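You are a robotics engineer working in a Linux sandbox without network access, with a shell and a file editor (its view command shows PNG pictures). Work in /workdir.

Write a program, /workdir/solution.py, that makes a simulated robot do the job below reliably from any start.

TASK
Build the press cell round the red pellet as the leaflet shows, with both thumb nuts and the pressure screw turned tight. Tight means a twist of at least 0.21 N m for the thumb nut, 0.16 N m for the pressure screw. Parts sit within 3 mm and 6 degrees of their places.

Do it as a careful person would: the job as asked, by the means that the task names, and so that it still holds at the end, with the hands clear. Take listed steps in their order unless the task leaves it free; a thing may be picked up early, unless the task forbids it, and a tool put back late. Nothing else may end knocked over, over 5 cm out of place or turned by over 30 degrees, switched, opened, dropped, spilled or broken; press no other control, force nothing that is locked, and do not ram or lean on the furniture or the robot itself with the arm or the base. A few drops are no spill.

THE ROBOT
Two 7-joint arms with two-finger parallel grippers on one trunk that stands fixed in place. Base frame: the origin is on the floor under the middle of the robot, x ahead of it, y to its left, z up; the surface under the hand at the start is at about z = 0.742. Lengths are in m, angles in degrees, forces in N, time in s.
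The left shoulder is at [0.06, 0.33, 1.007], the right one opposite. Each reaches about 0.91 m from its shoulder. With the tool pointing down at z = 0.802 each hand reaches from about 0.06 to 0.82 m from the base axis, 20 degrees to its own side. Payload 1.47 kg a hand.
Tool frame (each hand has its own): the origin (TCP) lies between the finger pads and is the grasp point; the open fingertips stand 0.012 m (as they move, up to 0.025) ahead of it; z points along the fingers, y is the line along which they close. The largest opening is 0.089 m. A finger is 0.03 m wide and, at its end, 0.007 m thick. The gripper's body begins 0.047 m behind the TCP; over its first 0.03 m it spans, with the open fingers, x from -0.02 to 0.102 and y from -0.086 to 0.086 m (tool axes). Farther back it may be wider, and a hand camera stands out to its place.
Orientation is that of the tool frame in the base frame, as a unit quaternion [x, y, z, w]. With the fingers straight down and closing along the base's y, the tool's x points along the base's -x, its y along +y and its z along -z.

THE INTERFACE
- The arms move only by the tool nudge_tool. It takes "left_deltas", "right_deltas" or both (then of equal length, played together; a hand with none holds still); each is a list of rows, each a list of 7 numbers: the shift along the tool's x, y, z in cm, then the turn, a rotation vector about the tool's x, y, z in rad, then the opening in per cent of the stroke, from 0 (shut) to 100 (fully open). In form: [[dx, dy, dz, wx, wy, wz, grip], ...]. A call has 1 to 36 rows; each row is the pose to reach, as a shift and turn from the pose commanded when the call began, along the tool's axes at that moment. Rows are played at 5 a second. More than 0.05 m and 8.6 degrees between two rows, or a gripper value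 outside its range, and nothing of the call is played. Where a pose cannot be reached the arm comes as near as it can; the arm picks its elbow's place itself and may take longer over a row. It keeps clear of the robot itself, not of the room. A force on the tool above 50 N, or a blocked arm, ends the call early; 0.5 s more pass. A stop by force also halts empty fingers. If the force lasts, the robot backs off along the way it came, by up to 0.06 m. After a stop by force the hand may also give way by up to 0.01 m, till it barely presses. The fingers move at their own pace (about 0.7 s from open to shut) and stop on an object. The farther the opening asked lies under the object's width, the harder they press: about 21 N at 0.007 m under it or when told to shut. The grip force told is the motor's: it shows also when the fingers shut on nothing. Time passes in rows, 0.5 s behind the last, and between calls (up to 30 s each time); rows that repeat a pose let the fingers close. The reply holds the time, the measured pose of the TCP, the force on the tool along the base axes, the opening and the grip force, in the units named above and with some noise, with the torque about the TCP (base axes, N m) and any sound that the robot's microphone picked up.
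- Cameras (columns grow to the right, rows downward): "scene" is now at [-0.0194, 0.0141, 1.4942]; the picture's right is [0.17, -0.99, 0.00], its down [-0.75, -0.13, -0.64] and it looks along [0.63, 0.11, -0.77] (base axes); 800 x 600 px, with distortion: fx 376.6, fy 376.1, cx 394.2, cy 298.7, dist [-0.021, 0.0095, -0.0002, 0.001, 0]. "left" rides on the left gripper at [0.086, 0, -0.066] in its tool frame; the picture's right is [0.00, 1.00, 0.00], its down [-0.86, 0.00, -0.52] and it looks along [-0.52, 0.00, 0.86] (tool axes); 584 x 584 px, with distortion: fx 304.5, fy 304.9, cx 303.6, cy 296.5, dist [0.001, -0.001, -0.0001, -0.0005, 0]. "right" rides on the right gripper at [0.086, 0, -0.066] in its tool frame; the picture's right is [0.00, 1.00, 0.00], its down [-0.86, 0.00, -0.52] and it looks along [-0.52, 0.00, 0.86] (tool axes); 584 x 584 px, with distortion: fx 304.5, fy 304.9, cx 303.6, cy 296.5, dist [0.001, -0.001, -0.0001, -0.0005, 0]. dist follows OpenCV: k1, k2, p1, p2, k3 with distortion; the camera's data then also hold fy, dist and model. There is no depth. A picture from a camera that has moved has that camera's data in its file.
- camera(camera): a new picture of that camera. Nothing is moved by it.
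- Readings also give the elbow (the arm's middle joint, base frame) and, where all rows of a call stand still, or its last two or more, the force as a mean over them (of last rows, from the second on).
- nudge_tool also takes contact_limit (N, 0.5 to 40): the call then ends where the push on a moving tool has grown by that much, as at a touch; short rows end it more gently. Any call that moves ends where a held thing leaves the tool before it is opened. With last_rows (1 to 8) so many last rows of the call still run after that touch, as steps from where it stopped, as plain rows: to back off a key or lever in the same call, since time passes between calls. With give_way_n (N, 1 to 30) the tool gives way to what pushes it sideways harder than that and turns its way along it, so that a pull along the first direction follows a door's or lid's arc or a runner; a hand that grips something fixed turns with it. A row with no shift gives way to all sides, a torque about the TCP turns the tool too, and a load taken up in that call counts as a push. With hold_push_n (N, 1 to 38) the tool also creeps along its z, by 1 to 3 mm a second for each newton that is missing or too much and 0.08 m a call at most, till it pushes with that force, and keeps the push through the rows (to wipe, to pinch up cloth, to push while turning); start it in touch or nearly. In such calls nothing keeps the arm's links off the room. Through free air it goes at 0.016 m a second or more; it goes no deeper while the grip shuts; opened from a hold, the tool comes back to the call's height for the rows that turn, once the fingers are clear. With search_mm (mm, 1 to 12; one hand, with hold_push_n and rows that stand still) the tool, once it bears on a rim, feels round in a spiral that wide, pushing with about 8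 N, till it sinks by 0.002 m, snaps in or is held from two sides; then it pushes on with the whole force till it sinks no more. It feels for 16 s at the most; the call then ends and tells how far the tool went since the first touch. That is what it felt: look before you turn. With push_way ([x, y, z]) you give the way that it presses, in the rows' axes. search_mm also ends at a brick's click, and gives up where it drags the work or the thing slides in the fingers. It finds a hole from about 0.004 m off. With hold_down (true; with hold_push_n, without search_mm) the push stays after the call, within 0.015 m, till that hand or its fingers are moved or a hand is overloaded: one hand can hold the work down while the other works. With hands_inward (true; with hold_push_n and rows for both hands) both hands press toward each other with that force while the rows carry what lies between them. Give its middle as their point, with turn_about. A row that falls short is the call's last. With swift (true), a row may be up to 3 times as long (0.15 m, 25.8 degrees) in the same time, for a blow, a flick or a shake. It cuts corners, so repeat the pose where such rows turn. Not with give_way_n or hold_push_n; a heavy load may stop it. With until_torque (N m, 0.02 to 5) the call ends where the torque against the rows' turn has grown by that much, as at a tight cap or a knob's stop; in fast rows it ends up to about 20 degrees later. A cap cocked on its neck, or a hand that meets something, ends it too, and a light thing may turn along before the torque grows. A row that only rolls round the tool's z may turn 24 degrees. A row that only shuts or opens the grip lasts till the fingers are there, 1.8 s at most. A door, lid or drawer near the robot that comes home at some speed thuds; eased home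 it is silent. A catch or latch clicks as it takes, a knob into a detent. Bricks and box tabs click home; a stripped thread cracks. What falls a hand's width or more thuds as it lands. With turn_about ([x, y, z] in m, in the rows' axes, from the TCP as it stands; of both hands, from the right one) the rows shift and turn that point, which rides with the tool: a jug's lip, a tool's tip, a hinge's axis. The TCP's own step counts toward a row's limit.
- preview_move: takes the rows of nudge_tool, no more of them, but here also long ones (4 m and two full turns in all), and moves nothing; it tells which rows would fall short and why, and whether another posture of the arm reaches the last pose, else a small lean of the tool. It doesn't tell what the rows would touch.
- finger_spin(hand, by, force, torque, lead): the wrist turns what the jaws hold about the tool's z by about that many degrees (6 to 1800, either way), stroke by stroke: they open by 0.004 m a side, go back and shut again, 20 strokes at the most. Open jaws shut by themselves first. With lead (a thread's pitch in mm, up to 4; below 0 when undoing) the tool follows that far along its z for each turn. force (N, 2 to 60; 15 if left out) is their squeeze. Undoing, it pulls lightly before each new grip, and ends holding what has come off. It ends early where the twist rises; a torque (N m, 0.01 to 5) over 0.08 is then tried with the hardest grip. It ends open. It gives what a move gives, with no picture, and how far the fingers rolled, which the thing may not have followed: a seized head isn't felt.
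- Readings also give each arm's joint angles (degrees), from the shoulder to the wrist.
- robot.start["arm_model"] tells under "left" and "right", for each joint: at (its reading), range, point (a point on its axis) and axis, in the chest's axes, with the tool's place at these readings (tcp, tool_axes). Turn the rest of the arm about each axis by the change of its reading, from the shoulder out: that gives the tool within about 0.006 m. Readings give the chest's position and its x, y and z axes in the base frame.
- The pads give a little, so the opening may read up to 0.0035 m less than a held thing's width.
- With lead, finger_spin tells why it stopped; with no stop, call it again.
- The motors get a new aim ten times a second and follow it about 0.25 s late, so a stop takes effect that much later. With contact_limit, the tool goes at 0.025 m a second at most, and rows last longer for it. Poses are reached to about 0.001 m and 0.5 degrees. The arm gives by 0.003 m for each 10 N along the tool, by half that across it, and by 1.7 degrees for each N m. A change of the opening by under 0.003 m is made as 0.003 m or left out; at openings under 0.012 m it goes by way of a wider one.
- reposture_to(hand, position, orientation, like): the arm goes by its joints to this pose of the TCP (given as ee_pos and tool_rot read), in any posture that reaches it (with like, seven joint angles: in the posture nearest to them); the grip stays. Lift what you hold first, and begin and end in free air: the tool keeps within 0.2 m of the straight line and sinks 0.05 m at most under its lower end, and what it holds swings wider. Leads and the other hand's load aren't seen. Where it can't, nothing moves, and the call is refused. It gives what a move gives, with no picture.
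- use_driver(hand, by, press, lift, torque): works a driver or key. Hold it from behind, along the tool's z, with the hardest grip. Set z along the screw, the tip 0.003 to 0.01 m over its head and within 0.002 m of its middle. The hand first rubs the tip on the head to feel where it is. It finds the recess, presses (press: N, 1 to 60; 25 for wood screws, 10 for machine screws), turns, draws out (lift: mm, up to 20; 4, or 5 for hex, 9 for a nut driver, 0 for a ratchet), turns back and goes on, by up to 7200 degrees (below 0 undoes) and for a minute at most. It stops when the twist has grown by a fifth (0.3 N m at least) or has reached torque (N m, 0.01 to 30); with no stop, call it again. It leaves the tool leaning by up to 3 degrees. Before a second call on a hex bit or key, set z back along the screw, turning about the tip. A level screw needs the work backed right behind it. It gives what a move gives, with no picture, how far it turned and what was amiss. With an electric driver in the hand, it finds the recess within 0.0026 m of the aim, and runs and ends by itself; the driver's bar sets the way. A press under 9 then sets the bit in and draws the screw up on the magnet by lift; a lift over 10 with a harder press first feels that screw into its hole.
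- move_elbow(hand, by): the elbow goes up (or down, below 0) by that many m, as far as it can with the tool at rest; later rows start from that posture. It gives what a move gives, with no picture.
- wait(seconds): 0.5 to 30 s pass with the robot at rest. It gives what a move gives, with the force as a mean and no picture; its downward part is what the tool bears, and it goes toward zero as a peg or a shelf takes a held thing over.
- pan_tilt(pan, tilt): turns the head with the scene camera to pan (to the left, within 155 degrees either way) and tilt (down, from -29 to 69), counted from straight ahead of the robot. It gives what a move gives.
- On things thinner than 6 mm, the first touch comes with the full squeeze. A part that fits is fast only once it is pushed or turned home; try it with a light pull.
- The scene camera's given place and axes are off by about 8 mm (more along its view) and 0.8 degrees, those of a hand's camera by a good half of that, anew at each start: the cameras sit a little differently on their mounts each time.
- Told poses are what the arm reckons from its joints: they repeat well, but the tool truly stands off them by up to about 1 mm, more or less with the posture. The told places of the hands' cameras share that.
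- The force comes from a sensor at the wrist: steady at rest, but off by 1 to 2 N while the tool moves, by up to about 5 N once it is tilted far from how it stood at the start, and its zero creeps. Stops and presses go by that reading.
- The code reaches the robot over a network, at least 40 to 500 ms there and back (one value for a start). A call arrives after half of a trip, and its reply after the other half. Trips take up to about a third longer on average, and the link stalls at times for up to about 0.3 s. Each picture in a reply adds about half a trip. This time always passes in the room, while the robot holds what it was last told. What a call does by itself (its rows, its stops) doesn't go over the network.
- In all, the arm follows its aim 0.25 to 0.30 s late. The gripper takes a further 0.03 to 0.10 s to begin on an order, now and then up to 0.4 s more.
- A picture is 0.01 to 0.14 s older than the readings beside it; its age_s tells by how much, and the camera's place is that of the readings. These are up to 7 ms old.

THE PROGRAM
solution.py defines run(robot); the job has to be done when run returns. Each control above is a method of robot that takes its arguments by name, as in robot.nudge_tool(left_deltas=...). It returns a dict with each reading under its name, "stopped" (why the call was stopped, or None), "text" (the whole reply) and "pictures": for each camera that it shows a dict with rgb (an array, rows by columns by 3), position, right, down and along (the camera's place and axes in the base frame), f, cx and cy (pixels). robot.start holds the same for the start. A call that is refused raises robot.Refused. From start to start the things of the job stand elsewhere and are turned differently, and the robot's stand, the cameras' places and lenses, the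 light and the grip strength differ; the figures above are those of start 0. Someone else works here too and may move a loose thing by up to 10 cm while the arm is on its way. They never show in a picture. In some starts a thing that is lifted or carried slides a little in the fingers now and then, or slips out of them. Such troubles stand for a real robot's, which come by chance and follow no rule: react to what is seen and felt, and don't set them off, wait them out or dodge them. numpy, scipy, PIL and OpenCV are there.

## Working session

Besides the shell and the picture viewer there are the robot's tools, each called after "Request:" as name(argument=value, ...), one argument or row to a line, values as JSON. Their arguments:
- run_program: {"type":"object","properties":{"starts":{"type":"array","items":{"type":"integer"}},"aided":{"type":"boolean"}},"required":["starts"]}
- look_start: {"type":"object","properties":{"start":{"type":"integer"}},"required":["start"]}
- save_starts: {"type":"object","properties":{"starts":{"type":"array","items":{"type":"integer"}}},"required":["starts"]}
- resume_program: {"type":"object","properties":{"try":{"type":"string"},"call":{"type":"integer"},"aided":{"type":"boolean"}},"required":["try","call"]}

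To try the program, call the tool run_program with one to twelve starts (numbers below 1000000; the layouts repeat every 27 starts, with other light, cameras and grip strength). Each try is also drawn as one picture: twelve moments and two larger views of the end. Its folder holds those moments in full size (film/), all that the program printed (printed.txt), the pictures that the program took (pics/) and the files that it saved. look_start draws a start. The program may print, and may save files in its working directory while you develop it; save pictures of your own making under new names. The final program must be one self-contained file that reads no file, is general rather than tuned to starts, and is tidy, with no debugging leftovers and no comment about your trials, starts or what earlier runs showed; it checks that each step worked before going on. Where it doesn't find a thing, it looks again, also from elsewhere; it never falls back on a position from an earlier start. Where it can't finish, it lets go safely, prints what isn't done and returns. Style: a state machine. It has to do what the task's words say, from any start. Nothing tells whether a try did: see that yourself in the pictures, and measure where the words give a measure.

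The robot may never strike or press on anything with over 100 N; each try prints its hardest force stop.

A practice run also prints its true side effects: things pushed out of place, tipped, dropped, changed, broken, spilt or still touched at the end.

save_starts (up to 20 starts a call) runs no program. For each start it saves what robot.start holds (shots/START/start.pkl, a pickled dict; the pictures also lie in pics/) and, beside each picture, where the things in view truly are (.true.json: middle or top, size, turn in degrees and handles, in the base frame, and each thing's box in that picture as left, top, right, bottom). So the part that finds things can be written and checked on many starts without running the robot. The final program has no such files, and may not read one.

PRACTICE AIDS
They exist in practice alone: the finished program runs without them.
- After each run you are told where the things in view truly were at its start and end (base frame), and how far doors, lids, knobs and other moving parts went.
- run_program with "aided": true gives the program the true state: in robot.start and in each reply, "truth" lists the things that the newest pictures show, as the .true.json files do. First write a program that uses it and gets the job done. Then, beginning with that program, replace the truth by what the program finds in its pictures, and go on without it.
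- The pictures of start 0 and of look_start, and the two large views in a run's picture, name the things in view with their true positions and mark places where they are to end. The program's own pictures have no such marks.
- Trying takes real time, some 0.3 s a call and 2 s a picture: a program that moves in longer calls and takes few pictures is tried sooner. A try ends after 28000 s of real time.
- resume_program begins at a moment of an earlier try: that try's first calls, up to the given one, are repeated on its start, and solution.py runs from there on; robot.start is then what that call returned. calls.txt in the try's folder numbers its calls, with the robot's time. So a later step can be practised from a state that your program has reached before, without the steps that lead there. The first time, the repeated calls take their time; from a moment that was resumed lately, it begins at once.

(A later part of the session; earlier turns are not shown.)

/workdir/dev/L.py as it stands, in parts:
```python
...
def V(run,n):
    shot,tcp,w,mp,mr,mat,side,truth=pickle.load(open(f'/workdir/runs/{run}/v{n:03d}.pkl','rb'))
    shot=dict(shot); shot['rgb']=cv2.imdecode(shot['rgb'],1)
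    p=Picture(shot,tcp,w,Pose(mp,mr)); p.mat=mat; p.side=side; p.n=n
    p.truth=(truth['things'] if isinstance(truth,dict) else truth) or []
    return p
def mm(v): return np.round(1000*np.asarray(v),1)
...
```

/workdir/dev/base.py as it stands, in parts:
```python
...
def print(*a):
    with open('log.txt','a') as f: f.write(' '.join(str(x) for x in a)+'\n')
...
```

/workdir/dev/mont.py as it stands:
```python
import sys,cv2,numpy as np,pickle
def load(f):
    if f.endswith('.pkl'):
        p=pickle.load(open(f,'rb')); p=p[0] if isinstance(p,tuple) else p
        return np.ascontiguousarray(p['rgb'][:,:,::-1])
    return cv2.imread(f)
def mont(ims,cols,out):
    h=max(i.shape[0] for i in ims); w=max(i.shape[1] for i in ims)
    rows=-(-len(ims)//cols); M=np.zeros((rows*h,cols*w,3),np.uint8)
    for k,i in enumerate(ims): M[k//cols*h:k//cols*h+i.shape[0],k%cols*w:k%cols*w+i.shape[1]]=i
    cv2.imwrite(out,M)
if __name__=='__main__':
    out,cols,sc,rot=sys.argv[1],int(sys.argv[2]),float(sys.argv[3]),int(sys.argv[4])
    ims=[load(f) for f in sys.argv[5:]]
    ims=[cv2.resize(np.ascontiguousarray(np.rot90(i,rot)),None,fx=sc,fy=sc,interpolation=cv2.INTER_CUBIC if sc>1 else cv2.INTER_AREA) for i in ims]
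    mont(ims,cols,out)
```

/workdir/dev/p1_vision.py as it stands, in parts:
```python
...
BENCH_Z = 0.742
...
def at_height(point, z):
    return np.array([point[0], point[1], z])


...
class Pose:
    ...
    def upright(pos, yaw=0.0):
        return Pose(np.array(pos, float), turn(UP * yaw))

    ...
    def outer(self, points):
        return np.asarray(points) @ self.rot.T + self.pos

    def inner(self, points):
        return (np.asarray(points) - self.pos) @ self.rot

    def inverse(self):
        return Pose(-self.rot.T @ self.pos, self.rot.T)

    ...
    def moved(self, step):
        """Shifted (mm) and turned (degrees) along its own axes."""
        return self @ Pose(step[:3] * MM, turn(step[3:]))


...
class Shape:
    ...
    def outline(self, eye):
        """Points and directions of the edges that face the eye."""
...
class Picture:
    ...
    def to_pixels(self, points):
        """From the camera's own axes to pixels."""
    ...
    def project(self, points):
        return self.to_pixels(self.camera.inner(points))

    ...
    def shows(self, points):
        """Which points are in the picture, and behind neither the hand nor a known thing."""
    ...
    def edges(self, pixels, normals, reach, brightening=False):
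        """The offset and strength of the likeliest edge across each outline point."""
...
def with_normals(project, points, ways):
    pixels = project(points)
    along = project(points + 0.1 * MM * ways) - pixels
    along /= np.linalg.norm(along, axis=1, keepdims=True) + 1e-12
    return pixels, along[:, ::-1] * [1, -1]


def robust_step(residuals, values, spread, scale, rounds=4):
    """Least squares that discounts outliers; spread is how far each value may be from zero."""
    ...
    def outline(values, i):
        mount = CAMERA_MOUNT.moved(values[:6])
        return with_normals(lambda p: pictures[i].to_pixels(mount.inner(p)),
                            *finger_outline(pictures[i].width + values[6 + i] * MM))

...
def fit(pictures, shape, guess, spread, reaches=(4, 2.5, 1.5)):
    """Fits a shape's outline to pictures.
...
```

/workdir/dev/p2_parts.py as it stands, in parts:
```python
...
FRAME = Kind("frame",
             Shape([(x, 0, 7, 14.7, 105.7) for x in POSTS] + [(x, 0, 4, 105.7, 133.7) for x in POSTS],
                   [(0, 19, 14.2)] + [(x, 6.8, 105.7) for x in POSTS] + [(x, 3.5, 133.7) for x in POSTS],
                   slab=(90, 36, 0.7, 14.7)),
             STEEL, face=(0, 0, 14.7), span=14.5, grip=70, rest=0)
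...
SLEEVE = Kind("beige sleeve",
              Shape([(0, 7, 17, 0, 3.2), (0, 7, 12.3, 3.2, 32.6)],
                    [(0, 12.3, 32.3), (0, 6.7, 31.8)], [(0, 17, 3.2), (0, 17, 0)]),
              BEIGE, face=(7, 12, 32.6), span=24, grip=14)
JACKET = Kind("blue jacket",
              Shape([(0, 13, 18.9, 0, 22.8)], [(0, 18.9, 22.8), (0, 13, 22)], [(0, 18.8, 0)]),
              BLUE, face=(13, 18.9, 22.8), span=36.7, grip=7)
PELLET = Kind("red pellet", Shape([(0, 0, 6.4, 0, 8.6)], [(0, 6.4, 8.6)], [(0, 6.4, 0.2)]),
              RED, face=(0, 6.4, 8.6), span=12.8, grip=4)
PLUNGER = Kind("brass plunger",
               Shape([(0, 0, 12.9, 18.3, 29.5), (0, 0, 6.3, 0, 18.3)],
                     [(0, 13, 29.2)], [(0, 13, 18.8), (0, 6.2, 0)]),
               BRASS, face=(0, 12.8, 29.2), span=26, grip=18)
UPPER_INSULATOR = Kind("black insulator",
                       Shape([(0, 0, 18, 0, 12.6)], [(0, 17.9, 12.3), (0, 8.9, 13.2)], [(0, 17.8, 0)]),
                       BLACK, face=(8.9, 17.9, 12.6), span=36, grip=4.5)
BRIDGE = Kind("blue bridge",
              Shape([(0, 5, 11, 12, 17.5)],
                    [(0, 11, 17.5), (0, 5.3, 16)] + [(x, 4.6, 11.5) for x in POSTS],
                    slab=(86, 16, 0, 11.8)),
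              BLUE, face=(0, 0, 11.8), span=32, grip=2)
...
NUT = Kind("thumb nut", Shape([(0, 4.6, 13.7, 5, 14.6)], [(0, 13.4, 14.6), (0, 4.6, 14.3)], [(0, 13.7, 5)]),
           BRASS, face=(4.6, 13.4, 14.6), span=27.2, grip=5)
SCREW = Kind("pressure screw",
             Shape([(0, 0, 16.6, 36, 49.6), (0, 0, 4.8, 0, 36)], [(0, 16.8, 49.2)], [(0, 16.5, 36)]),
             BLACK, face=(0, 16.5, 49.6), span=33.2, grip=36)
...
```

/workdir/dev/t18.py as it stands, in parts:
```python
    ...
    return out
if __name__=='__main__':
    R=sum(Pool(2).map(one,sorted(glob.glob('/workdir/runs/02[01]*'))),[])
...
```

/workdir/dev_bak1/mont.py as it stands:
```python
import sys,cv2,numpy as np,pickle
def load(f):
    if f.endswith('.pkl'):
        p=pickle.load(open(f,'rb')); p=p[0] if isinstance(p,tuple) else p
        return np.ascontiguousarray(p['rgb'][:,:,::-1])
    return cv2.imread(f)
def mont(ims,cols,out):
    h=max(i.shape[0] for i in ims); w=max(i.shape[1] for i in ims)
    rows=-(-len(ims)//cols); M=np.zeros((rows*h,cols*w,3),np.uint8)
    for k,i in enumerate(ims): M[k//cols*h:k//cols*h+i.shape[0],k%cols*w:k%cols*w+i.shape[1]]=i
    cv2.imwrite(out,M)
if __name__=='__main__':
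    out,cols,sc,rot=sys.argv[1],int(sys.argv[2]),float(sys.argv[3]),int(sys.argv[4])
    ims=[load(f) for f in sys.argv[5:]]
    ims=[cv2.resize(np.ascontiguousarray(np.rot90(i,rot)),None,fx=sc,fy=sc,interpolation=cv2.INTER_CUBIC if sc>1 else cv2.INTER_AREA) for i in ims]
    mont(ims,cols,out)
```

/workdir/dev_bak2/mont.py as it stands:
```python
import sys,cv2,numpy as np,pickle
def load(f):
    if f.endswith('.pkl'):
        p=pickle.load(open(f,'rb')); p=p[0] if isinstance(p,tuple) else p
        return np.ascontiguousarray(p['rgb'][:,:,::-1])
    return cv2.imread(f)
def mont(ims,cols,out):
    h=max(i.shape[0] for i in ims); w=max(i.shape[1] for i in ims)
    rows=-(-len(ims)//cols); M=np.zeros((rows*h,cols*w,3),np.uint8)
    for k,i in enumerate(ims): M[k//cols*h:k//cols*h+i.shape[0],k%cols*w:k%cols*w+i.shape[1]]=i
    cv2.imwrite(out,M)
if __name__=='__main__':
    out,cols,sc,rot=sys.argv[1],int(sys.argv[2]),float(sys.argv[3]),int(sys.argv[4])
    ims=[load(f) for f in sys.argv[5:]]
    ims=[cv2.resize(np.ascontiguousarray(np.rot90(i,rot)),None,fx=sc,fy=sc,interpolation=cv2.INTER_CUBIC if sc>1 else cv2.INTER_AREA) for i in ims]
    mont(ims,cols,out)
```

```bash
cd /workdir; cat dev/p9_dev.py; cat dev/build.py; cat dev/L.py; cat dev/summ.py; cat dev/fin.py
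```

```text
# ===================== DEV ONLY =====================
import pickle as _pk, sys as _sys, time as _time, traceback as _tb
np.set_printoptions(suppress=True, linewidth=250)
_S = dict(n=0, calls=0, job=None, t=0)
def _log(*a):
    with open('log.txt', 'a') as f: f.write(' '.join(str(x) for x in a) + '\n')
def _mm(v, d=1): return np.round(1000 * np.asarray(v), d)
class _Robot:
    def __init__(s, r): s._r = r; s.start = r.start; s.Refused = r.Refused
    def __getattr__(s, name):
        f = getattr(s._r, name)
        def call(**kw):
            r = f(**kw); _S['calls'] += 1; _S['t'] = r.get('t', _S['t'])
            if 'truth' in r: _S['truth'] = r['truth']
            if name == 'camera': return r
            side = kw.get('hand') or ('left' if 'left_deltas' in kw else 'right')
            rows = kw.get(side + '_deltas'); opts = {k: v for k, v in kw.items() if 'deltas' not in k and k not in ('hand', 'orientation', 'like')}
            if side + '_ee_pos' not in r: return r
            rot = Rotation.from_quat(r[side + '_tool_rot']).as_matrix(); lean, yaw = lean_and_yaw(rot)
            _log(f"    c{_S['calls']} t{r['t']:.0f} {side[0]} {name if not rows else len(rows)}", opts or '', _mm(r[side + '_ee_pos']), f"yaw{yaw:.1f}", np.round(lean[:2], 1), 'F', r[side + '_contact_force'], 'Mz', r[side + '_ft_torque'][2], 'w', round(1000 * r[side + '_grip_width'], 1), r[side + '_grip_force'], 'j', np.round(r[side + '_joint angles']).astype(int).tolist() if len(rows or []) > 8 or not rows else '', (r['stopped'] or '').split(';')[0].replace('the force on the tool changed by as much as was asked','touch'))
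            for l in r['text'].split('\n'):
                if not any(l.startswith(k) for k in ('t:', 'left_', 'right_', 'chest', 'head', 'truth')) and l.strip() and 'joints allow' not in l and 'changed by as much' not in l and 'commanded pose now' not in l: _log('      |', l[:400])
            return r
        return call
_look = Arm.look
def _look2(s):
    cam = s.robot.camera; got = {}
    def spy(**kw):
        r = cam(**kw); got['shot'] = r['pictures'][s.side]; return r
    s.robot.camera = spy
    try: p = _look(s)
    finally: del s.robot.camera
    _S['n'] += 1; p.n = _S['n']
    shot = dict(got['shot']); shot['rgb'] = cv2.imencode('.png', shot['rgb'])[1]
    _pk.dump((shot, s.pose.pos, s.width, s.mount.pos, s.mount.rot, s.mat, s.side, _S.get('truth')), open(f"v{p.n:03d}.pkl", 'wb'))
    _log(f"    pic {p.n} (c{_S['calls']})")
    return p
Arm.look = _look2
def _name(shape): return next((k.name for k in globals().values() if isinstance(k, Kind) and k.shape is shape), 'other')
_fit = fit
def fit(pictures, shape, guess, spread, *a, **k):
    m = _fit(pictures, shape, guess, spread, *a, **k)
    if _sys._getframe(1).f_code.co_name not in ('spot', 'measure_held', 'match'):
        d = guess.inverse() @ m.pose
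        _log('  FIT', _name(shape), [p.n for p in pictures], _mm(m.pose.pos), f'yaw{m.pose.yaw:.1f} tilt{m.pose.tilt:.1f}', 'd', _mm(d.pos), np.round(Rotation.from_matrix(d.rot).as_rotvec(degrees=True), 1), f'score {m.score:.2f} share {m.share:.2f}')
    return m
_spot = spot
def spot(picture, kind, *a, **k):
    f = _spot(picture, kind, *a, **k); _log('  SPOT', kind.name, [_mm(p.pos[:2], 0).astype(int).tolist() for p in f]); return f
_cal = calibrate
def calibrate(ps):
    m, q = _cal(ps); _log('  CAL', _mm(m.pos - CAMERA_MOUNT.pos), round(q, 2)); return m, q
def _wrap(name):
    f = getattr(Job, name)
    def g(s, *a):
        _log(f"{name.upper()} {s.todo[0].kind.name if s.todo else ''} c{_S['calls']} t{_S['t']:.0f}", *a)
        try: _pk.dump(_freeze(s), open(f"s{_S['calls']:04d}_{name}.pkl", 'wb'))
        except Exception as e: _log('freeze failed', e)
        if STOP_AT and (name, len(LEAFLET) - len(s.todo)) == STOP_AT: raise SystemExit
        r = f(s, *a)
        if s.held is not None and name == 'lift': _log('  held', _mm(s.held.pos), np.round(Rotation.from_matrix(s.held.rot @ DOWN).as_rotvec(degrees=True), 1))
        return r
    g.__name__ = name; setattr(Job, name, g)
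def _enc(v):
    if isinstance(v, Pose): return {'P': (v.pos, v.rot)}
    if isinstance(v, Step): return {'S': LEAFLET.index(v)}
    if isinstance(v, Kind): return {'K': v.name}
    if isinstance(v, (list, tuple)): return type(v)(_enc(x) for x in v)
    return v
def _dec(v):
    if type(v) is dict and len(v) == 1:
        if 'P' in v: return Pose(*v['P'])
        if 'S' in v: return LEAFLET[v['S']]
        if 'K' in v: return next(k for k in globals().values() if isinstance(k, Kind) and k.name == v['K'])
    if isinstance(v, (list, tuple)): return type(v)(_dec(x) for x in v)
    return v
def _freeze(j):
    return ({k: _enc(v) for k, v in j.__dict__.items() if k not in ('robot', 'arms', 'visits')}, {s: {k: _enc(getattr(a, k)) for k in ('mount', 'mat', 'opening', 'load')} for s, a in j.arms.items()})
_mh = measure_held
def measure_held(p, kind, held):
    m = _mh(p, kind, held); h = p.tool.inverse() @ m.pose
    tr = _S.get('truth'); tr = (tr['things'] if isinstance(tr, dict) else tr) or []
    tt = [(_mm(p.tool.inner(t['centre']) + [0, 0, t['size'][2] / 2]), t['tilt']) for t in tr if kind.name in t['name'] and np.linalg.norm(t['centre'] - p.tool.pos) < 0.055]
    _log('  HOLD', kind.name, p.n, 'was', _mm(held.pos), 'moved', _mm(h.pos - held.pos), 'lean %.1f->%.1f' % (lean_of(held), lean_of(h)), 'score %.2f' % m.score, 'true', *tt)
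    return m
_ms = measure_seated
def measure_seated(ps, kind, place, rise):
    m = _ms(ps, kind, place, rise)
    _log('  SEATED', kind.name, [p.n for p in ps], _mm(m.pose.pos), f'yaw{m.pose.yaw:.1f}', 'miss', _mm(place.inner(m.pose.pos)), f'score {m.score:.2f} share {m.share:.2f}')
    return m
_ps = pellet_share
def pellet_share(*a):
    v = _ps(*a); _log('  SEATED red pellet share %.2f' % v); return v
_feel = Arm.feel
def _feel2(s, *a, **k):
    j = _S['job']; inseat = _sys._getframe(1).f_code.co_name == 'seat'
    if inseat: e0 = _mm(j.aim.inner((s.pose @ j.held).pos)[:2])
    r = _feel(s, *a, **k)
    if inseat:
        P = j.aim.inverse() @ s.pose @ j.held
        _log('  TRY', j.step.kind.name, 'off', e0, _mm(P.pos[:2]), 'yaw %.1f tilt %.1f' % (P.yaw, P.tilt), 'touch', r, 'h %.1f' % (1000 * j.height()), 'stop', round(1000 * j.step.stop, 1))
    return r
Arm.feel = _feel2
for _n in STATES:
    if hasattr(Job, _n): _wrap(_n)
def run(robot):
    job = _S['job'] = Job(_Robot(robot)); t0 = _time.process_time()
    if RESUME:
        name, (d, arms) = RESUME[0], _pk.loads(RESUME[1])
        job.__dict__.update({k: _dec(v) for k, v in d.items()})
        for s, a in arms.items(): job.arms[s].__dict__.update({k: _dec(v) for k, v in a.items()})
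        job.prepare = getattr(job, name)
    try:
        if EXPERIMENT: EXPERIMENT(job)
        else: job.run()
    except SystemExit: pass
    except Exception: _log(_tb.format_exc()); print(_tb.format_exc()[-600:])
    _log('END', _S['calls'], 'calls', _S['n'], 'pics', 't', _S['t'], 'cpu', round(_time.process_time() - t0))
"""build.py [final] [stop=state:index] [resume=runs/X/s0123_state.pkl] [exp=file]"""
import sys,os
a=dict(x.split('=') if '=' in x else (x,1) for x in sys.argv[1:])
s=''.join(open(f'/workdir/dev/{f}.py').read() for f in ('p1_vision','p2_parts','p3_arm','p4_job'))
if 'final' not in a:
    st=a.get('stop'); st=(st.split(':')[0],int(st.split(':')[1])) if st else None
    r=a.get('resume'); r=(os.path.basename(r)[6:-4],open(r,'rb').read()) if r else None
    s+=f"\nSTOP_AT={st!r}\nRESUME={r!r}\nEXPERIMENT=None\nSTATES='run_down lift prepare find_frame draw_frame find_part grasp carry seat search tighten release inspect lost put_back review withdraw give_up centre regrip'.split()\n"
    s+=open('/workdir/dev/p9_dev.py').read()
    if 'exp' in a: s+=open(a['exp']).read()
open('/workdir/solution.py','w').write(s); compile(s,'solution.py','exec')
import sys;sys.path.insert(0,'/workdir/dev')
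exec(''.join(open(f'/workdir/dev/{f}.py').read() for f in ('p1_vision','p2_parts','p3_arm','p4_job')))
import pickle,time,json,glob,os,re
from mont import mont
np.set_printoptions(suppress=True,linewidth=220,precision=2)
def V(run,n):
    shot,tcp,w,mp,mr,mat,side,truth=pickle.load(open(f'/workdir/runs/{run}/v{n:03d}.pkl','rb'))
    shot=dict(shot); shot['rgb']=cv2.imdecode(shot['rgb'],1)
    p=Picture(shot,tcp,w,Pose(mp,mr)); p.mat=mat; p.side=side; p.n=n
    p.truth=(truth['things'] if isinstance(truth,dict) else truth) or []
    return p
def mm(v): return np.round(1000*np.asarray(v),1)
def crop(p,at,half=50,k=4,things=(),gamma=0.7):
    u=np.round(p.project(np.array(at))).astype(int)
    im=np.pad(p.rgb,((300,300),(300,300),(0,0)))[u[1]+300-half:u[1]+300+half,u[0]+300-half:u[0]+300+half,::-1]
    im=cv2.resize((255*(im/255.)**gamma).astype(np.uint8),None,fx=k,fy=k,interpolation=cv2.INTER_CUBIC)
    for shape,pose in things:
        pts=pose.outer(shape.outline(pose.inner(p.camera.pos))[0]); pts=pts[p.shows(pts)]
        for q in (p.project(pts)-u+half+0.5)*k-0.5: cv2.circle(im,tuple(np.round(q).astype(int).tolist()),1,(255,0,255),-1)
    return np.ascontiguousarray(im[::-1,::-1])
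"""summ.py RUNPREFIX : short digest of each try"""
import sys,glob,re,os
for d in sorted(sum((glob.glob(f'/workdir/runs/{a}*') for a in sys.argv[1:]),[])):
    if not os.path.exists(d+'/log.txt'): continue
    L=open(d+'/log.txt').read().split('\n'); out=[]; tries={}; states={}; cur=None; tw=[]; grip=[]
    for l in L:
        m=re.match(r'([A-Z_]+) (.*) c(\d+) t',l)
        if m:
            cur=m.group(1); states.setdefault(m.group(2),[]).append(cur)
            if cur in('LOST','GIVE_UP','PUT_BACK'): out.append(l)
            if cur=='TIGHTEN': tw.append([])
        if l.startswith('  TRY'):
            m=re.match(r'  TRY (.*) off.* h ([-\d.]+)',l); tries.setdefault(m.group(1),[]).append(m.group(2))
        if l.startswith('  HOLD'):
            m=re.search(r'moved \[(.*?)\]',l); v=[float(x) for x in m.group(1).split()]
            if max(map(abs,v))>1.2: out.append(l.replace('array','')[:170])
        if '|' in l and not re.search('fingers rolled|strokes|torque asked',l): out.append(l.strip()[:200])
        if cur=='TIGHTEN' and ' Mz ' in l: tw[-1].append(float(re.search(r'Mz ([-\d.]+)',l).group(1)))
        m=re.search(r' w 3[56]\.\d ([12]\d\.\d)',l)
        if m: grip.append(float(m.group(1)))
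        if l.startswith(('END','Traceback')): out.append(l)
    print('==',os.path.basename(d),'grip',round(sum(grip)/max(1,len(grip)),1),'twist',[(len(t),max(t)) for t in tw if t])
    print('  h:',' | '.join(k.split()[-1][:5]+' '+(','.join(v) if len(v)<4 else f'{len(v)}x {v[0]}..{v[-1]}') for k,v in tries.items()))
    from collections import Counter
    for k,v in states.items():
        n=2 if k in('washer','thumb nut') else 1
        c={a:b for a,b in Counter(v).items() if b>n+(a=='FIND_FRAME' and k.startswith('white')) or (a in('FIND_FRAME','DRAW_FRAME') and not k.startswith('white'))}
        if c: print('  rep',k,c)
    for o in out: print('  ',o)
"""fin.py RUNPREFIX: true places of the parts in the frame's axes, from the last aided pictures"""
from L import *
import sys
for d in sorted(sum((glob.glob(f'/workdir/runs/{a}*') for a in sys.argv[1:]),[])):
    run=os.path.basename(d); ns=sorted(int(f[-7:-4]) for f in glob.glob(d+'/v*.pkl'))
    last={}
    for n in ns:
        t=pickle.load(open(f'{d}/v{n:03d}.pkl','rb'))[-1]
        t=(t['things'] if isinstance(t,dict) else t) or []
        fr=[x for x in t if 'frame' in x['name']]
        if not fr: continue
        F=Pose.upright(at_height(fr[0]['centre'],BENCH_Z),fr[0].get('yaw',fr[0].get('turn',0)))
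        for x in t:
            if 'frame' in x['name'] or 'tray' in x['name'] or 'size' not in x: continue
            p=F.inner(x['centre'])-[0,0,x['size'][2]/2]
            if np.hypot(*p[:2])<0.09: last[x['name'],round(np.hypot(*p[:2])/0.07)*np.sign(p[np.argmax(abs(p[:2]))])]=(mm(p),x['tilt'],n)
    print(run,' | '.join(f"{k[0].split()[-1][:5]} {v[0].tolist()} {v[1]}" for k,v in last.items()))
```

```bash
cd /workdir; ls -d runs/022*; python3 dev/summ.py 022 | head -80
```

```text
runs/022_start14
runs/022_start17
runs/022_start22
runs/022_start23
runs/022_start24
runs/022_start25
== 022_start14 grip 27.9 twist [(11, 0.31), (12, 0.26), (4, 0.22)]
  h: insul 11.6 | anvil 20.8 | sleev 32.8 | jacke 36.6 | pelle 63.6 | plung 57.4 | insul 82.4 | bridg 104.7 | washe 120.7,120.5 | nut 128.9,129.2 | screw 103.3
  rep black insulator {'FIND_PART': 2, 'GRASP': 2}
     HOLD blue bridge 76 was [-0.4  0.  26.3] moved [-0.1  0.1  5. ] lean 0.1->-0.2 score 0.85 true (([-0.9,  0.2, 29.4]), 0)
   END 504 calls 120 pics t 1147.6 cpu 27
== 022_start17 grip 27.9 twist [(13, 0.28), (13, 0.36), (4, 0.25)]
  h: insul 11.9 | anvil 20.7 | sleev 32.7 | jacke 36.9 | pelle 62.4 | plung 57.6 | insul 82.4 | bridg 103.4 | washe 119.4,117.7,117.8 | nut 127.6,127.5 | screw 101.4
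  rep washer {'CARRY': 3, 'SEAT': 3}
     HOLD blue bridge 74 was [ 0.   0.  26.5] moved [-0.  0.  3.] lean 0.1->-0.0 score 0.84 true (([ 0.3, -0.2, 26.5]), 0)
     HOLD washer 90 was [-0.5 -0.  22.2] moved [ 0.1 -0.   1.7] lean -0.0->-0.0 score 0.95 true (([-0.8, -0.7, 21.5]), 0)
     HOLD thumb nut 102 was [-0.4  0.  29.5] moved [0.1 0.  2. ] lean 0.1->0.1 score 0.85 true (([-0.1,  0.3, 29.6]), 0)
     HOLD thumb nut 110 was [ 0.3  0.  30. ] moved [0.1 0.  1.8] lean -0.3->-0.3 score 0.90 true (([ 0.4,  0.1, 30. ]), 0)
     HOLD pressure screw 118 was [-0.1  0.  60.3] moved [ 0.2 -0.   2.1] lean 0.1->0.1 score 0.51 true (([-0.5,  0.5, 59.6]), 1)
   END 514 calls 122 pics t 1173.2 cpu 28
== 022_start22 grip 25.8 twist [(21, 0.35), (24, 0.35), (4, 0.24)]
  h: insul 12.0 | anvil 20.7 | sleev 32.9 | jacke 36.9 | pelle 63.4 | plung 57.4 | insul 82.6 | bridg 103.7 | washe 117.9,118.5 | nut 127.4,126.9 | screw 101.1
  rep beige sleeve {'FIND_PART': 2, 'GRASP': 2}
     HOLD blue bridge 73 was [-0.3  0.  26.7] moved [-0.  -0.   2.2] lean -0.0->-0.2 score 0.86 true (([ 0.8,  0.3, 26.9]), 0)
     HOLD washer 81 was [-0.5  0.  22.1] moved [0.1 0.  1.8] lean 0.1->0.1 score 0.60 true (([ 0.7, -0.1, 21. ]), 2)
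     HOLD washer 89 was [-0.9 -0.  21.8] moved [0.1 0.  1.7] lean 0.0->0.0 score 0.92 true (([-0.5,  0.3, 22. ]), 0)
     HOLD thumb nut 97 was [ 0.6 -0.  29.5] moved [0.1 0.  1.3] lean -0.1->-0.1 score 0.84 true (([ 1.4, -0.6, 27.6]), 0)
     HOLD thumb nut 99 was [ 0.6 -0.  29.5] moved [0.1 0.  1.5] lean -0.1->-0.1 score 0.61 true (([ 0.7,  0.8, 29.2]), 0)
     HOLD thumb nut 105 was [-0.  -0.  30.1] moved [ 0.2 -0.   2.5] lean -0.1->-0.1 score 0.79 true (([ 1.3,  0.1, 29.4]), 0)
     HOLD pressure screw 113 was [-0.3 -0.  60.3] moved [ 0.2 -0.1  2.1] lean -0.4->-0.4 score 0.59 true (([ 0.5, -0.4, 60.1]), 0)
   END 507 calls 117 pics t 1346.1 cpu 27
== 022_start23 grip 21.8 twist [(11, 0.29), (45, 0.32), (4, 0.26)]
  h: insul 11.9 | anvil 20.5 | sleev 33.0 | jacke 36.8 | pelle 62.5 | plung 57.7 | insul 82.4 | bridg 4x 117.9..104.0 | washe 120.4,120.4 | nut 128.8,129.4 | screw 103.6
  rep blue bridge {'CARRY': 2, 'SEAT': 2}
     HOLD red pellet 51 was [ 0.   0.  29.5] moved [ 0.1 -0.   1.3] lean -0.1->-0.1 score 0.44 true (([ 0.7, -0.1, 29. ]), 0)
     HOLD blue bridge 73 was [-1.  -0.  26.6] moved [-0.  -0.   1.9] lean -0.0->-0.2 score 0.75 true (([ 0.7, -0.4, 26.3]), 1)
     HOLD pressure screw 119 was [ 0.4 -0.  60.5] moved [0.1 0.  1.3] lean -0.1->-0.1 score 0.56 true (([ 0.7, -0.4, 60.1]), 0)
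   END 548 calls 121 pics t 1284.3 cpu 27
== 022_start24 grip 23.7 twist [(43, 0.31), (11, 0.32), (4, 0.25)]
  h: insul 11.5 | anvil 20.4 | sleev 32.6 | jacke 36.5 | pelle 63.1 | plung 57.5 | insul 82.6 | bridg 131.7,104.1 | washe 118.9,120.4 | nut 128.0,129.2 | screw 102.0
     HOLD blue bridge 73 was [-0.5  0.  26.2] moved [ 0.1 -0.   1.8] lean 0.2->0.4 score 0.79 true (([ 0.2,  0.1, 25.5]), 0)
     HOLD washer 82 was [-0.2  0.  22.4] moved [0.1 0.  1.4] lean -0.1->-0.1 score 0.57 true (([-0.1, -0.1, 22. ]), 0)
     HOLD thumb nut 98 was [-0.2 -0.  29.5] moved [0.1 0.  1.3] lean 0.0->0.0 score 0.81 true (([ 1. ,  0.4, 28.8]), 0)
     HOLD pressure screw 114 was [-0.5 -0.  60.6] moved [ 0.2 -0.   1.4] lean 0.2->0.2 score 0.48 true (([-1. , -0.6, 60.8]), 0)
   END 530 calls 118 pics t 1304.4 cpu 27
== 022_start25 grip 28.0 twist [(4, 0.27), (4, 0.4), (5, 0.32)]
  h: insul 14.8,15.6,11.6 | anvil 20.8 | sleev 32.4 | jacke 36.5 | pelle 62.4 | plung 57.6 | insul 82.5 | bridg 105.9 | washe 120.6,120.2 | nut 129.3,129.5 | screw 102.8
     HOLD blue bridge 77 was [ 0.2  0.  26.7] moved [-0.5 -0.1  1.3] lean -0.0->-0.0 score 0.82 true (([ 0.3, -0. , 26.5]), 0)
     HOLD pressure screw 115 was [-0.   0.  60.9] moved [-0.   0.   4.6] lean 0.0->0.0 score 0.53 true (([ 0.2,  0.2, 64.1]), 0)
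   END 487 calls 119 pics t 1379.8 cpu 27
```

```bash
cd /workdir; d=$(ls -d runs/022* | sed -n 2p); echo $d; grep -n -A22 "^GRASP blue bridge" $d/log.txt | cut -c1-220 | head -60
```

```text
runs/022_start17
449:GRASP blue bridge c267 t410
450-    c268 t414 r 7  [ 699.4 -288.4  934.7] yaw-35.7 [ 0.1 -0.3] F [-0.3, 0.1, 0.2] Mz -0.01 w 88.8 0.0 j  
451-    c269 t415 r 3  [ 698.6 -288.1  859. ] yaw-35.9 [0.1 0.2] F [-0.3, 0.1, 0.2] Mz 0.0 w 88.8 0.2 j  
452-    pic 72 (c270)
453-    c271 t418 r 11  [ 700.5 -287.9  860.6] yaw-95.6 [-0.1  0.2] F [-0.4, 0.2, 0.2] Mz -0.02 w 88.8 0.2 j [10, 40, -8, 78, 6, 63, -84] 
454-    pic 73 (c272)
455-  FIT blue bridge [72, 73] [ 701.3 -290.2  742.4] yaw84.3 tilt0.0 d [-2.2 -1.6 -3.3] [ 0.   0.  -0.1] score 0.94 share 1.00
456-  FIT blue bridge [72, 73] [ 701.3 -290.2  742.4] yaw84.3 tilt0.0 d [-2.2 -1.6  0.4] [ 0.   0.  -0.1] score 0.94 share 1.00
457-    c273 t419 r 3  [ 701.5 -290.3  796. ] yaw-95.6 [-0.1 -0.2] F [-0.5, -0.1, 0.3] Mz -0.01 w 44.1 0.0 j  
458-    c274 t423 r 15 {'contact_limit': 3.0} [ 701.  -290.2  772.4] yaw-95.6 [-0.1 -0.2] F [-0.3, 0.1, 0.1] Mz -0.01 w 43.7 0.1 j [9, 47, -7, 82, 6, 52, -84] 
459-    c275 t424 r 1  [ 700.9 -290.1  772.2] yaw-96.2 [-0.2 -0.2] F [-0.3, 0.1, 0.0] Mz -0.01 w 43.7 0.1 j  
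460-    c276 t425 r 2  [ 700.9 -290.2  772.2] yaw-95.6 [-0.1 -0.2] F [-0.3, 0.0, 0.2] Mz -0.01 w 43.7 0.1 j  
461-    c277 t426 r 3  [ 701.  -290.2  772.2] yaw-95.6 [-0.1 -0.2] F [-0.5, 0.1, 0.2] Mz -0.01 w 31.9 28.0 j  
462-LIFT blue bridge c277 t426
463-    c278 t428 r 4  [ 701.3 -290.3  802.2] yaw-95.6 [-0.1 -0.2] F [-0.3, 0.2, -1.8] Mz -0.01 w 31.9 27.9 j  
464-  held [ 0.   0.  26.5] [0.  0.1 0. ]
465-CARRY blue bridge c278 t428
466-    c279 t429 r 5  [ 701.9 -290.4  934.5] yaw-95.5 [-0.1  0.3] F [-0.4, -0.2, -2.1] Mz -0.02 w 31.9 27.7 j  
467-    c280 t432 r 13  [486.2 -40.4 936.5] yaw-89.7 [0.2 0. ] F [-0.3, 0.0, -1.9] Mz -0.02 w 31.9 27.7 j [32, 10, 2, 110, 0, 60, -56] 
468-    pic 74 (c281)
469-  HOLD blue bridge 74 was [ 0.   0.  26.5] moved [-0.  0.  3.] lean 0.1->-0.0 score 0.84 true (array([ 0.3, -0.2, 26.5]), 0)
470-  FIT frame [74] [486.4 -39.8 741.2] yaw-30.1 tilt0.0 d [ 0.   0.6 -0.8] [ 0.   0.  -0.3] score 0.50 share 0.79
471-    c282 t434 r 1  [486.2 -39.9 940.3] yaw-90.2 [0.1 0.1] F [-0.4, -0.2, -1.8] Mz 0.0 w 31.9 28.1 j  
```

```bash
cd /workdir; grep -H "CAL" runs/02[012]_start*/log.txt | awk '{$1=$1};1' | paste - - | sed 's/runs\///g; s/\/log.txt://g' | cut -c1-200; for r in 021_start17 022_start17 021_start16 022_start22; do echo $r; grep HOLD runs/$r/log.txt | cut -c1-150 | sed 's/array//' | tail -14; done
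```

```text
020_start4 CAL [ 8.1 0.6 -6.5] 0.97	020_start4 CAL [ 5.9 0.2 -5.1] 0.96
020_start5 CAL [-0.3 4.2 6.4] 0.94	020_start5 CAL [-4.7 2.5 3.6] 0.9
020_start6 CAL [-0.2 -0.3 -8.1] 0.97	020_start6 CAL [ 1.5 -2. 1.4] 0.95
020_start7 CAL [ 0.9 -1.2 3.5] 0.95	020_start7 CAL [6.3 0.8 1.4] 0.93
020_start8 CAL [-3.6 -2.4 6. ] 0.95	020_start8 CAL [-1.3 -6.1 2. ] 0.92
020_start9 CAL [ 4.7 -6.5 1.5] 0.96	020_start9 CAL [1. 0.9 2.6] 0.9
021_start10 CAL [ 2. 1.5 -4.1] 0.95	021_start10 CAL [ 4.9 -1.8 -0.4] 0.94
021_start11 CAL [-0.5 2.9 0.6] 0.95	021_start11 CAL [0.8 1. 1. ] 0.94
021_start12 CAL [3.7 0.6 0.8] 0.96	021_start12 CAL [ 4.2 -0.2 -2.2] 0.94
021_start13 CAL [ 5.4 1.1 -8. ] 0.97	021_start13 CAL [ 4.3 -1.7 -0.6] 0.94
021_start14 CAL [-14.1 0.3 8.9] 0.49	021_start14 CAL [-14.3 0.5 11.3] 0.58
021_start14 CAL [-14.1 0.6 8.7] 0.5	021_start15 CAL [ 2.7 1.3 -8.5] 0.96
021_start15 CAL [ 7.1 -2.9 0.1] 0.92	021_start16 CAL [ 7.5 -4.7 -0.9] 0.96
021_start16 CAL [ 0.2 -2.2 2. ] 0.91	021_start17 CAL [-7.3 -0.8 7.7] 0.93
021_start17 CAL [3.7 3.2 6.6] 0.92	021_start18 CAL [ 6.2 -0.9 -5.3] 0.96
021_start18 CAL [ 1.4 1.9 -3. ] 0.88	021_start19 CAL [-3.3 1.5 6.9] 0.95
021_start19 CAL [1.4 2.7 1.5] 0.89	021_start20 CAL [1.9 3.7 3.4] 0.94
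021_start20 CAL [ 1.9 1.4 -3.5] 0.95	021_start21 CAL [ 1.2 -0.1 0.5] 0.93
021_start21 CAL [ 4.5 0.5 -7.1] 0.96	022_start14 CAL [-13.3 0.6 14.4] 0.86
022_start14 CAL [ 4.4 5.4 -5.2] 0.91	022_start17 CAL [-7.3 -0.8 7.6] 0.94
022_start17 CAL [3.7 3.2 6.6] 0.92	022_start22 CAL [ 2.5 -3.1 1.6] 0.93
022_start22 CAL [ 0.9 1.9 -9.2] 0.97	022_start23 CAL [ 5.4 -0.2 -8. ] 0.97
022_start23 CAL [ 3.6 -5.9 0. ] 0.94	022_start24 CAL [0.2 0.2 3. ] 0.94
022_start24 CAL [1.3 2. 1.6] 0.91	022_start25 CAL [ 0.2 -2.2 8.7] 0.94
022_start25 CAL [-1.9 1.7 3.6] 0.92	
021_start17
  HOLD washer 113 was [-1.3  0.  27.4] moved [ 0.   0.  -0.2] lean -0.1->-0.1 score 0.53 true (([ 0.3, -0. , 24.3]), 1)
  HOLD washer 114 was [-1.3  0.  27.4] moved [ 0.   0.  -0.2] lean -0.1->-0.1 score 0.52 true (([-0.5,  0.1, 24.4]), 0)
  HOLD washer 115 was [-1.3  0.  27.4] moved [ 0.   0.  -0.3] lean -0.1->-0.1 score 0.61 true (([-0.5,  0.1, 23.8]), 0)
  HOLD washer 117 was [-1.3  0.  27.4] moved [ 0.   0.  -0.2] lean -0.1->-0.1 score 0.32 true (([-0.1,  0.2, 24.2]), 0)
  HOLD washer 118 was [-1.3  0.  27.4] moved [ 0.   0.  -0.2] lean -0.1->-0.1 score 0.55 true (([-0.8,  0.5, 23.7]), 0)
  HOLD washer 119 was [-1.3  0.  27.4] moved [ 0.   0.  -0.3] lean -0.1->-0.1 score 0.61 true (([ 0.1,  0. , 23.7]), 0)
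  HOLD washer 121 was [-1.3  0.  27.4] moved [ 0.   0.  -0.2] lean -0.1->-0.1 score 0.30 true (([-0.4, -0.3, 24.4]), 0)
  HOLD washer 122 was [-1.3  0.  27.4] moved [ 0.  -0.  -0.2] lean -0.1->-0.1 score 0.45 true (([ 0.2, -0.1, 24. ]), 0)
  HOLD washer 123 was [-1.3  0.  27.4] moved [ 0.   0.  -0.2] lean -0.1->-0.1 score 0.51 true (([ 0.1, -0.4, 23.9]), 0)
  HOLD washer 124 was [-1.3  0.  27.4] moved [ 0.   0.  -0.2] lean -0.1->-0.1 score 0.50 true (([-0.3, -0.5, 23.7]), 1)
  HOLD washer 125 was [-1.3  0.  27.4] moved [ 0.   0.  -0.2] lean -0.1->-0.1 score 0.54 true (([-0.2,  0.2, 23.4]), 0)
  HOLD washer 126 was [-1.3  0.  27.4] moved [ 0.  -0.  -0.3] lean -0.1->-0.1 score 0.61 true (([ 0. , -0.2, 23.6]), 0)
  HOLD washer 128 was [-1.3  0.  27.4] moved [ 0.   0.  -0.2] lean -0.1->-0.1 score 0.31 true (([-0.6, -0.1, 23.5]), 1)
  HOLD washer 129 was [-1.3  0.  27.4] moved [ 0.   0.  -0.2] lean -0.1->-0.1 score 0.51 true (([-0.3,  0.4, 24.2]), 0)
022_start17
  HOLD blue bridge 76 was [ 0.   0.  29.5] moved [ 0.  0. -0.] lean -0.0->-0.0 score 0.82 true (([ 0.2, -0.4, 27. ]), 0)
  HOLD washer 82 was [-0.1  0.  22.6] moved [0.  0.1 1.1] lean 0.3->0.3 score 0.64 true (([-1.9, -0.4, 22.9]), 2)
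  HOLD washer 84 was [-0.1  0.  22.6] moved [0.  0.1 1.1] lean 0.3->0.3 score 0.29 true (([-0.7,  0.2, 22.3]), 1)
  HOLD washer 90 was [-0.5 -0.  22.2] moved [ 0.1 -0.   1.7] lean -0.0->-0.0 score 0.95 true (([-0.8, -0.7, 21.5]), 0)
  HOLD washer 92 was [-0.4 -0.  23.9] moved [-0.  0.  0.] lean -0.0->-0.0 score 0.43 true (([-0.8,  0.4, 22. ]), 0)
  HOLD washer 93 was [-0.4 -0.  23.9] moved [-0.   0.1  0.1] lean -0.0->-0.0 score 0.48 true (([-0.6, -0.8, 21.4]), 1)
  HOLD washer 94 was [-0.4 -0.  23.9] moved [-0.  -0.   0.1] lean -0.0->-0.0 score 0.95 true (([-0.7, -0.2, 22.1]), 0)
  HOLD washer 96 was [-0.4 -0.  23.9] moved [-0.   0.1  0.1] lean -0.0->-0.0 score 0.41 true (([ 0.1, -0.2, 21.4]), 0)
  HOLD thumb nut 102 was [-0.4  0.  29.5] moved [0.1 0.  2. ] lean 0.1->0.1 score 0.85 true (([-0.1,  0.3, 29.6]), 0)
  HOLD thumb nut 104 was [-0.3  0.  31.5] moved [0. 0. 0.] lean 0.1->0.1 score 0.71 true (([-0.3,  0. , 29.3]), 0)
  HOLD thumb nut 110 was [ 0.3  0.  30. ] moved [0.1 0.  1.8] lean -0.3->-0.3 score 0.90 true (([ 0.4,  0.1, 30. ]), 0)
  HOLD thumb nut 112 was [ 0.4  0.  31.8] moved [-0.  -0.   0.1] lean -0.3->-0.3 score 0.64 true (([-0. , -0.8, 29.5]), 1)
  HOLD pressure screw 118 was [-0.1  0.  60.3] moved [ 0.2 -0.   2.1] lean 0.1->0.1 score 0.51 true (([-0.5,  0.5, 59.6]), 1)
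  HOLD pressure screw 120 was [ 0.1 -0.  62.4] moved [0.1 0.  0. ] lean 0.1->0.1 score 0.51 true (([ 0.2,  0.1, 60.3]), 0)
021_start16
  HOLD red pellet 49 was [ 0.3 -0.  28.7] moved [-0.  -0.  -0.1] lean -0.0->0.0 score 0.42 true (([-0.7, -0.4, 27.2]), 0)
  HOLD red pellet 51 was [ 0.3 -0.  28.7] moved [-0.  -0.  -0.1] lean -0.0->-0.0 score 0.34 true (([-0.4, -0. , 27.7]), 0)
  HOLD brass plunger 57 was [ 0.4  0.  43.3] moved [ 0.  -0.   0.4] lean 0.0->0.0 score 0.59 true (([-0.4,  0.2, 43.4]), 1)
  HOLD brass plunger 59 was [ 0.4  0.  43.3] moved [ 0.  -0.1  0.4] lean 0.0->0.0 score 0.58 true (([-0.4, -0.2, 43.2]), 0)
  HOLD black insulator 65 was [-0.1 -0.  29.1] moved [ 0.  -0.1 -0.3] lean -0.4->-0.4 score 0.81 true (([-0.7, -0.2, 28.2]), 1)
  HOLD black insulator 67 was [-0.1 -0.  29.1] moved [ 0.  -0.  -0.3] lean -0.4->-0.4 score 0.79 true (([-0.7,  0.1, 28.7]), 1)
  HOLD blue bridge 73 was [ 0.3  0.  28.2] moved [ 0.1  0.  -2.1] lean 0.2->0.2 score 0.86 true (([ 0.1, -0.7, 24.1]), 0)
  HOLD blue bridge 75 was [ 0.4  0.  26.1] moved [-0.  -0.   0.2] lean 0.2->-0.0 score 0.83 true (([ 0.4, -0.5, 24. ]), 0)
  HOLD washer 81 was [ 0.3  0.  25.6] moved [-0.  -0.   0.3] lean 0.3->0.3 score 0.57 true (([-0.7, -0.4, 25.4]), 0)
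  HOLD washer 83 was [ 0.3  0.  25.6] moved [-0.  -0.   0.4] lean 0.3->0.3 score 0.37 true (([-0.4, -0. , 25.3]), 0)
  HOLD washer 89 was [ 0.6  0.  25.4] moved [ 0.  -0.   0.5] lean -0.2->-0.2 score 0.66 true (([-0.1, -0. , 25.1]), 1)
  HOLD washer 91 was [ 0.6  0.  25.4] moved [-0.   0.   0.4] lean -0.2->-0.2 score 0.45 true (([ 0.2,  0.1, 24.5]), 0)
  HOLD thumb nut 97 was [-0.2 -0.  30.3] moved [0.  0.  0.7] lean -0.1->-0.1 score 0.78 true (([-0.4, -0.5, 29.8]), 0)
  HOLD thumb nut 99 was [-0.2 -0.  30.3] moved [0.  0.  0.7] lean -0.1->-0.1 score 0.68 true (([-1.1,  0.3, 29.6]), 0)
022_start22
  HOLD black insulator 65 was [-0.1 -0.  28.9] moved [0.2 0.  0.2] lean -0.2->-0.2 score 0.74 true (([-0.1, -0.6, 28.7]), 0)
  HOLD black insulator 67 was [-0.1 -0.  28.9] moved [ 0.2 -0.   0.1] lean -0.2->-0.2 score 0.79 true (([-0.9,  0.3, 30.1]), 0)
  HOLD blue bridge 73 was [-0.3  0.  26.7] moved [-0.  -0.   2.2] lean -0.0->-0.2 score 0.86 true (([ 0.8,  0.3, 26.9]), 0)
  HOLD blue bridge 75 was [-0.3 -0.  28.9] moved [0. 0. 0.] lean -0.2->-0.2 score 0.83 true (([-0.9,  0.5, 26.1]), 0)
  HOLD washer 81 was [-0.5  0.  22.1] moved [0.1 0.  1.8] lean 0.1->0.1 score 0.60 true (([ 0.7, -0.1, 21. ]), 2)
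  HOLD washer 83 was [-0.4  0.  23.9] moved [0.  0.1 0.1] lean 0.1->0.1 score 0.44 true (([ 0.6,  0.8, 21.2]), 2)
  HOLD washer 89 was [-0.9 -0.  21.8] moved [0.1 0.  1.7] lean 0.0->0.0 score 0.92 true (([-0.5,  0.3, 22. ]), 0)
  HOLD washer 91 was [-0.8  0.  23.5] moved [0. 0. 0.] lean 0.0->0.0 score 0.42 true (([-0.9,  0.5, 21.1]), 0)
  HOLD thumb nut 97 was [ 0.6 -0.  29.5] moved [0.1 0.  1.3] lean -0.1->-0.1 score 0.84 true (([ 1.4, -0.6, 27.6]), 0)
  HOLD thumb nut 99 was [ 0.6 -0.  29.5] moved [0.1 0.  1.5] lean -0.1->-0.1 score 0.61 true (([ 0.7,  0.8, 29.2]), 0)
  HOLD thumb nut 105 was [-0.  -0.  30.1] moved [ 0.2 -0.   2.5] lean -0.1->-0.1 score 0.79 true (([ 1.3,  0.1, 29.4]), 0)
  HOLD thumb nut 107 was [ 0.2 -0.  32.6] moved [0.1 0.  0.1] lean -0.1->-0.1 score 0.64 true (([ 1.2,  0.5, 29.5]), 0)
  HOLD pressure screw 113 was [-0.3 -0.  60.3] moved [ 0.2 -0.1  2.1] lean -0.4->-0.4 score 0.59 true (([ 0.5, -0.4, 60.1]), 0)
  HOLD pressure screw 115 was [-0.2 -0.1 62.4] moved [ 0.1 -0.   0.1] lean -0.4->-0.4 score 0.46 true (([ 0.4,  0.2, 60.6]), 0)
```

```bash
cd /workdir/dev; cat > z1.py <<'E'
from L import *
import sys
# true mount from things with known true poses; compared with the calibrated one
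KN={'frame':FRAME,'bridge':BRIDGE,'nut':NUT,'screw':SCREW,'jacket':JACKET,'sleeve':SLEEVE,'black':UPPER_INSULATOR,'plunger':PLUNGER,'pellet':PELLET}
def things(p):
    out=[]
    for t in p.truth:
        for k,kind in KN.items():
            if k in t['name'] and 'size' in t and 'tray' not in t['name']: out.append((kind,t))
    return out
def truemount(run,side):
    ns=sorted(int(f[-7:-4]) for f in glob.glob(f'/workdir/runs/{run}/v*.pkl'))
    ps=[V(run,n) for n in ns]; ps=[p for p in ps if p.side==side]
    cal=ps[:3]; ps=ps[3:]
    mount=ps[0].tool.inverse()@ps[0].camera
    obs=[]
    for p in ps:
        for kind,t in things(p):
            c=np.array(t['centre'])
            if kind is FRAME or c[2]-t['size'][2]/2>0.748 or np.linalg.norm(c-p.tool.pos)>0.16 or t['tilt']>2: continue
            same=np.array([u['centre'] for q in ps for kk,u in things(q) if kk is kind and np.linalg.norm(np.array(u['centre'])-c)<0.004])
            if len(same)<4: continue
            c=same.mean(0)
            m=fit([p],kind.shape,Pose.upright(at_height(c,BENCH_Z+kind.rest),t.get('yaw',t.get('turn',0))),(4,4,0,0,0,0 if kind.round else 2),(6,4,2.5,1.5))
            if m.score>0.5 and m.share>0.8: obs.append((p,kind,Pose.upright(at_height(c,BENCH_Z+kind.rest),m.pose.yaw),m.pose))
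    data=[]
    for p,kind,tp,mp in obs:
        pts,ways=kind.shape.outline(mp.inner(p.camera.pos)); sh=p.shows(mp.outer(pts)); pts,ways=pts[sh],ways[sh]
        pix,nor=with_normals(lambda q:p.project(mp.outer(q)),pts,ways)
        off,st=p.edges(pix,nor,2); ok=st>3*p.grain
        data.append((p,tp.outer(pts[ok]),(pix+off[:,None]*nor)[ok],nor[ok]))
    def mis(v):
        M=mount.moved(v)
        return np.concatenate([((p.to_pixels((p.tool@M).inner(w))-mk)*n).sum(1) for p,w,mk,n in data])
    v=np.zeros(6)
    for sc in (3,2,1): v=robust_step(mis,v,np.array([20,20,20,3,3,3.]),sc)
    M=mount.moved(v)
    f=np.array([0,0,0.02])
    print(run,side,len(obs),'dpos(tool)',mm(M.pos-mount.pos),'drot(cam)',v[3:],'at fingers err',mm(mount.outer(M.inner(f))-f),'rms',np.median(abs(mis(v))).round(2),'f',p.lens[0],'grain %.1f'%p.grain)
    return M,cal
if __name__=='__main__':
  for run in sys.argv[1:]:
    for side in('left','right'): truemount(run,side)
E
python3 z1.py 022_start14 022_start17 022_start22 022_start23 022_start24 022_start25
```

```text
022_start14 left 31 dpos(tool) [-0.4 -0.3 -1.2] drot(cam) [ 0.28 -0.06 -0.14] at fingers err [0.1 0.4 0.8] rms 0.65 f 304.5 grain 1.0
022_start14 right 26 dpos(tool) [-0.2  0.3  0.3] drot(cam) [ 0.01 -0.02 -0.02] at fingers err [ 0.1 -0.3 -0.3] rms 0.59 f 304.5 grain 1.2
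022_start17 left 30 dpos(tool) [-1.5 -0.7 -1.2] drot(cam) [ 0.37  0.21 -0.04] at fingers err [1.  0.2 0.7] rms 0.44 f 304.5 grain 0.8
022_start17 right 24 dpos(tool) [-0.8  0.8 -2.6] drot(cam) [ 0.22 -0.18 -0.14] at fingers err [ 0.5 -0.5  2.3] rms 0.48 f 304.5 grain 0.8
022_start22 left 35 dpos(tool) [-0.6 -1.   0. ] drot(cam) [-0.    0.34 -0.04] at fingers err [0.6 0.3 0. ] rms 0.63 f 304.5 grain 1.2
022_start22 right 23 dpos(tool) [-0.1  0.8 -0.6] drot(cam) [ 0.05 -0.15  0.16] at fingers err [ 0.  -0.4  0.5] rms 0.78 f 304.5 grain 0.8
022_start23 left 31 dpos(tool) [ 0.2  0.2 -0.2] drot(cam) [-0.04 -0.13 -0.33] at fingers err [-0.1 -0.1  0.3] rms 0.42 f 304.5 grain 1.3
022_start23 right 22 dpos(tool) [-0.8 -0.4 -1.4] drot(cam) [ 0.31  0.09 -0.03] at fingers err [0.3 0.2 0.9] rms 0.39 f 304.5 grain 0.9
022_start24 left 32 dpos(tool) [-0.6  0.2  0.1] drot(cam) [ 0.14 -0.04 -0.05] at fingers err [ 0.4 -0.1 -0.3] rms 0.5 f 304.5 grain 0.8
022_start24 right 23 dpos(tool) [-0.1  1.1 -1.5] drot(cam) [ 0.17 -0.26 -0.14] at fingers err [-0.1 -0.6  1.2] rms 0.43 f 304.5 grain 0.8
022_start25 left 32 dpos(tool) [-1.2 -0.7 -1.2] drot(cam) [0.38 0.08 0.1 ] at fingers err [0.6 0.6 0.6] rms 0.6 f 304.5 grain 0.8
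022_start25 right 23 dpos(tool) [-0.5  1.3 -1.3] drot(cam) [ 0.2  -0.28  0.05] at fingers err [ 0.2 -0.7  1. ] rms 0.51 f 304.5 grain 0.8
```

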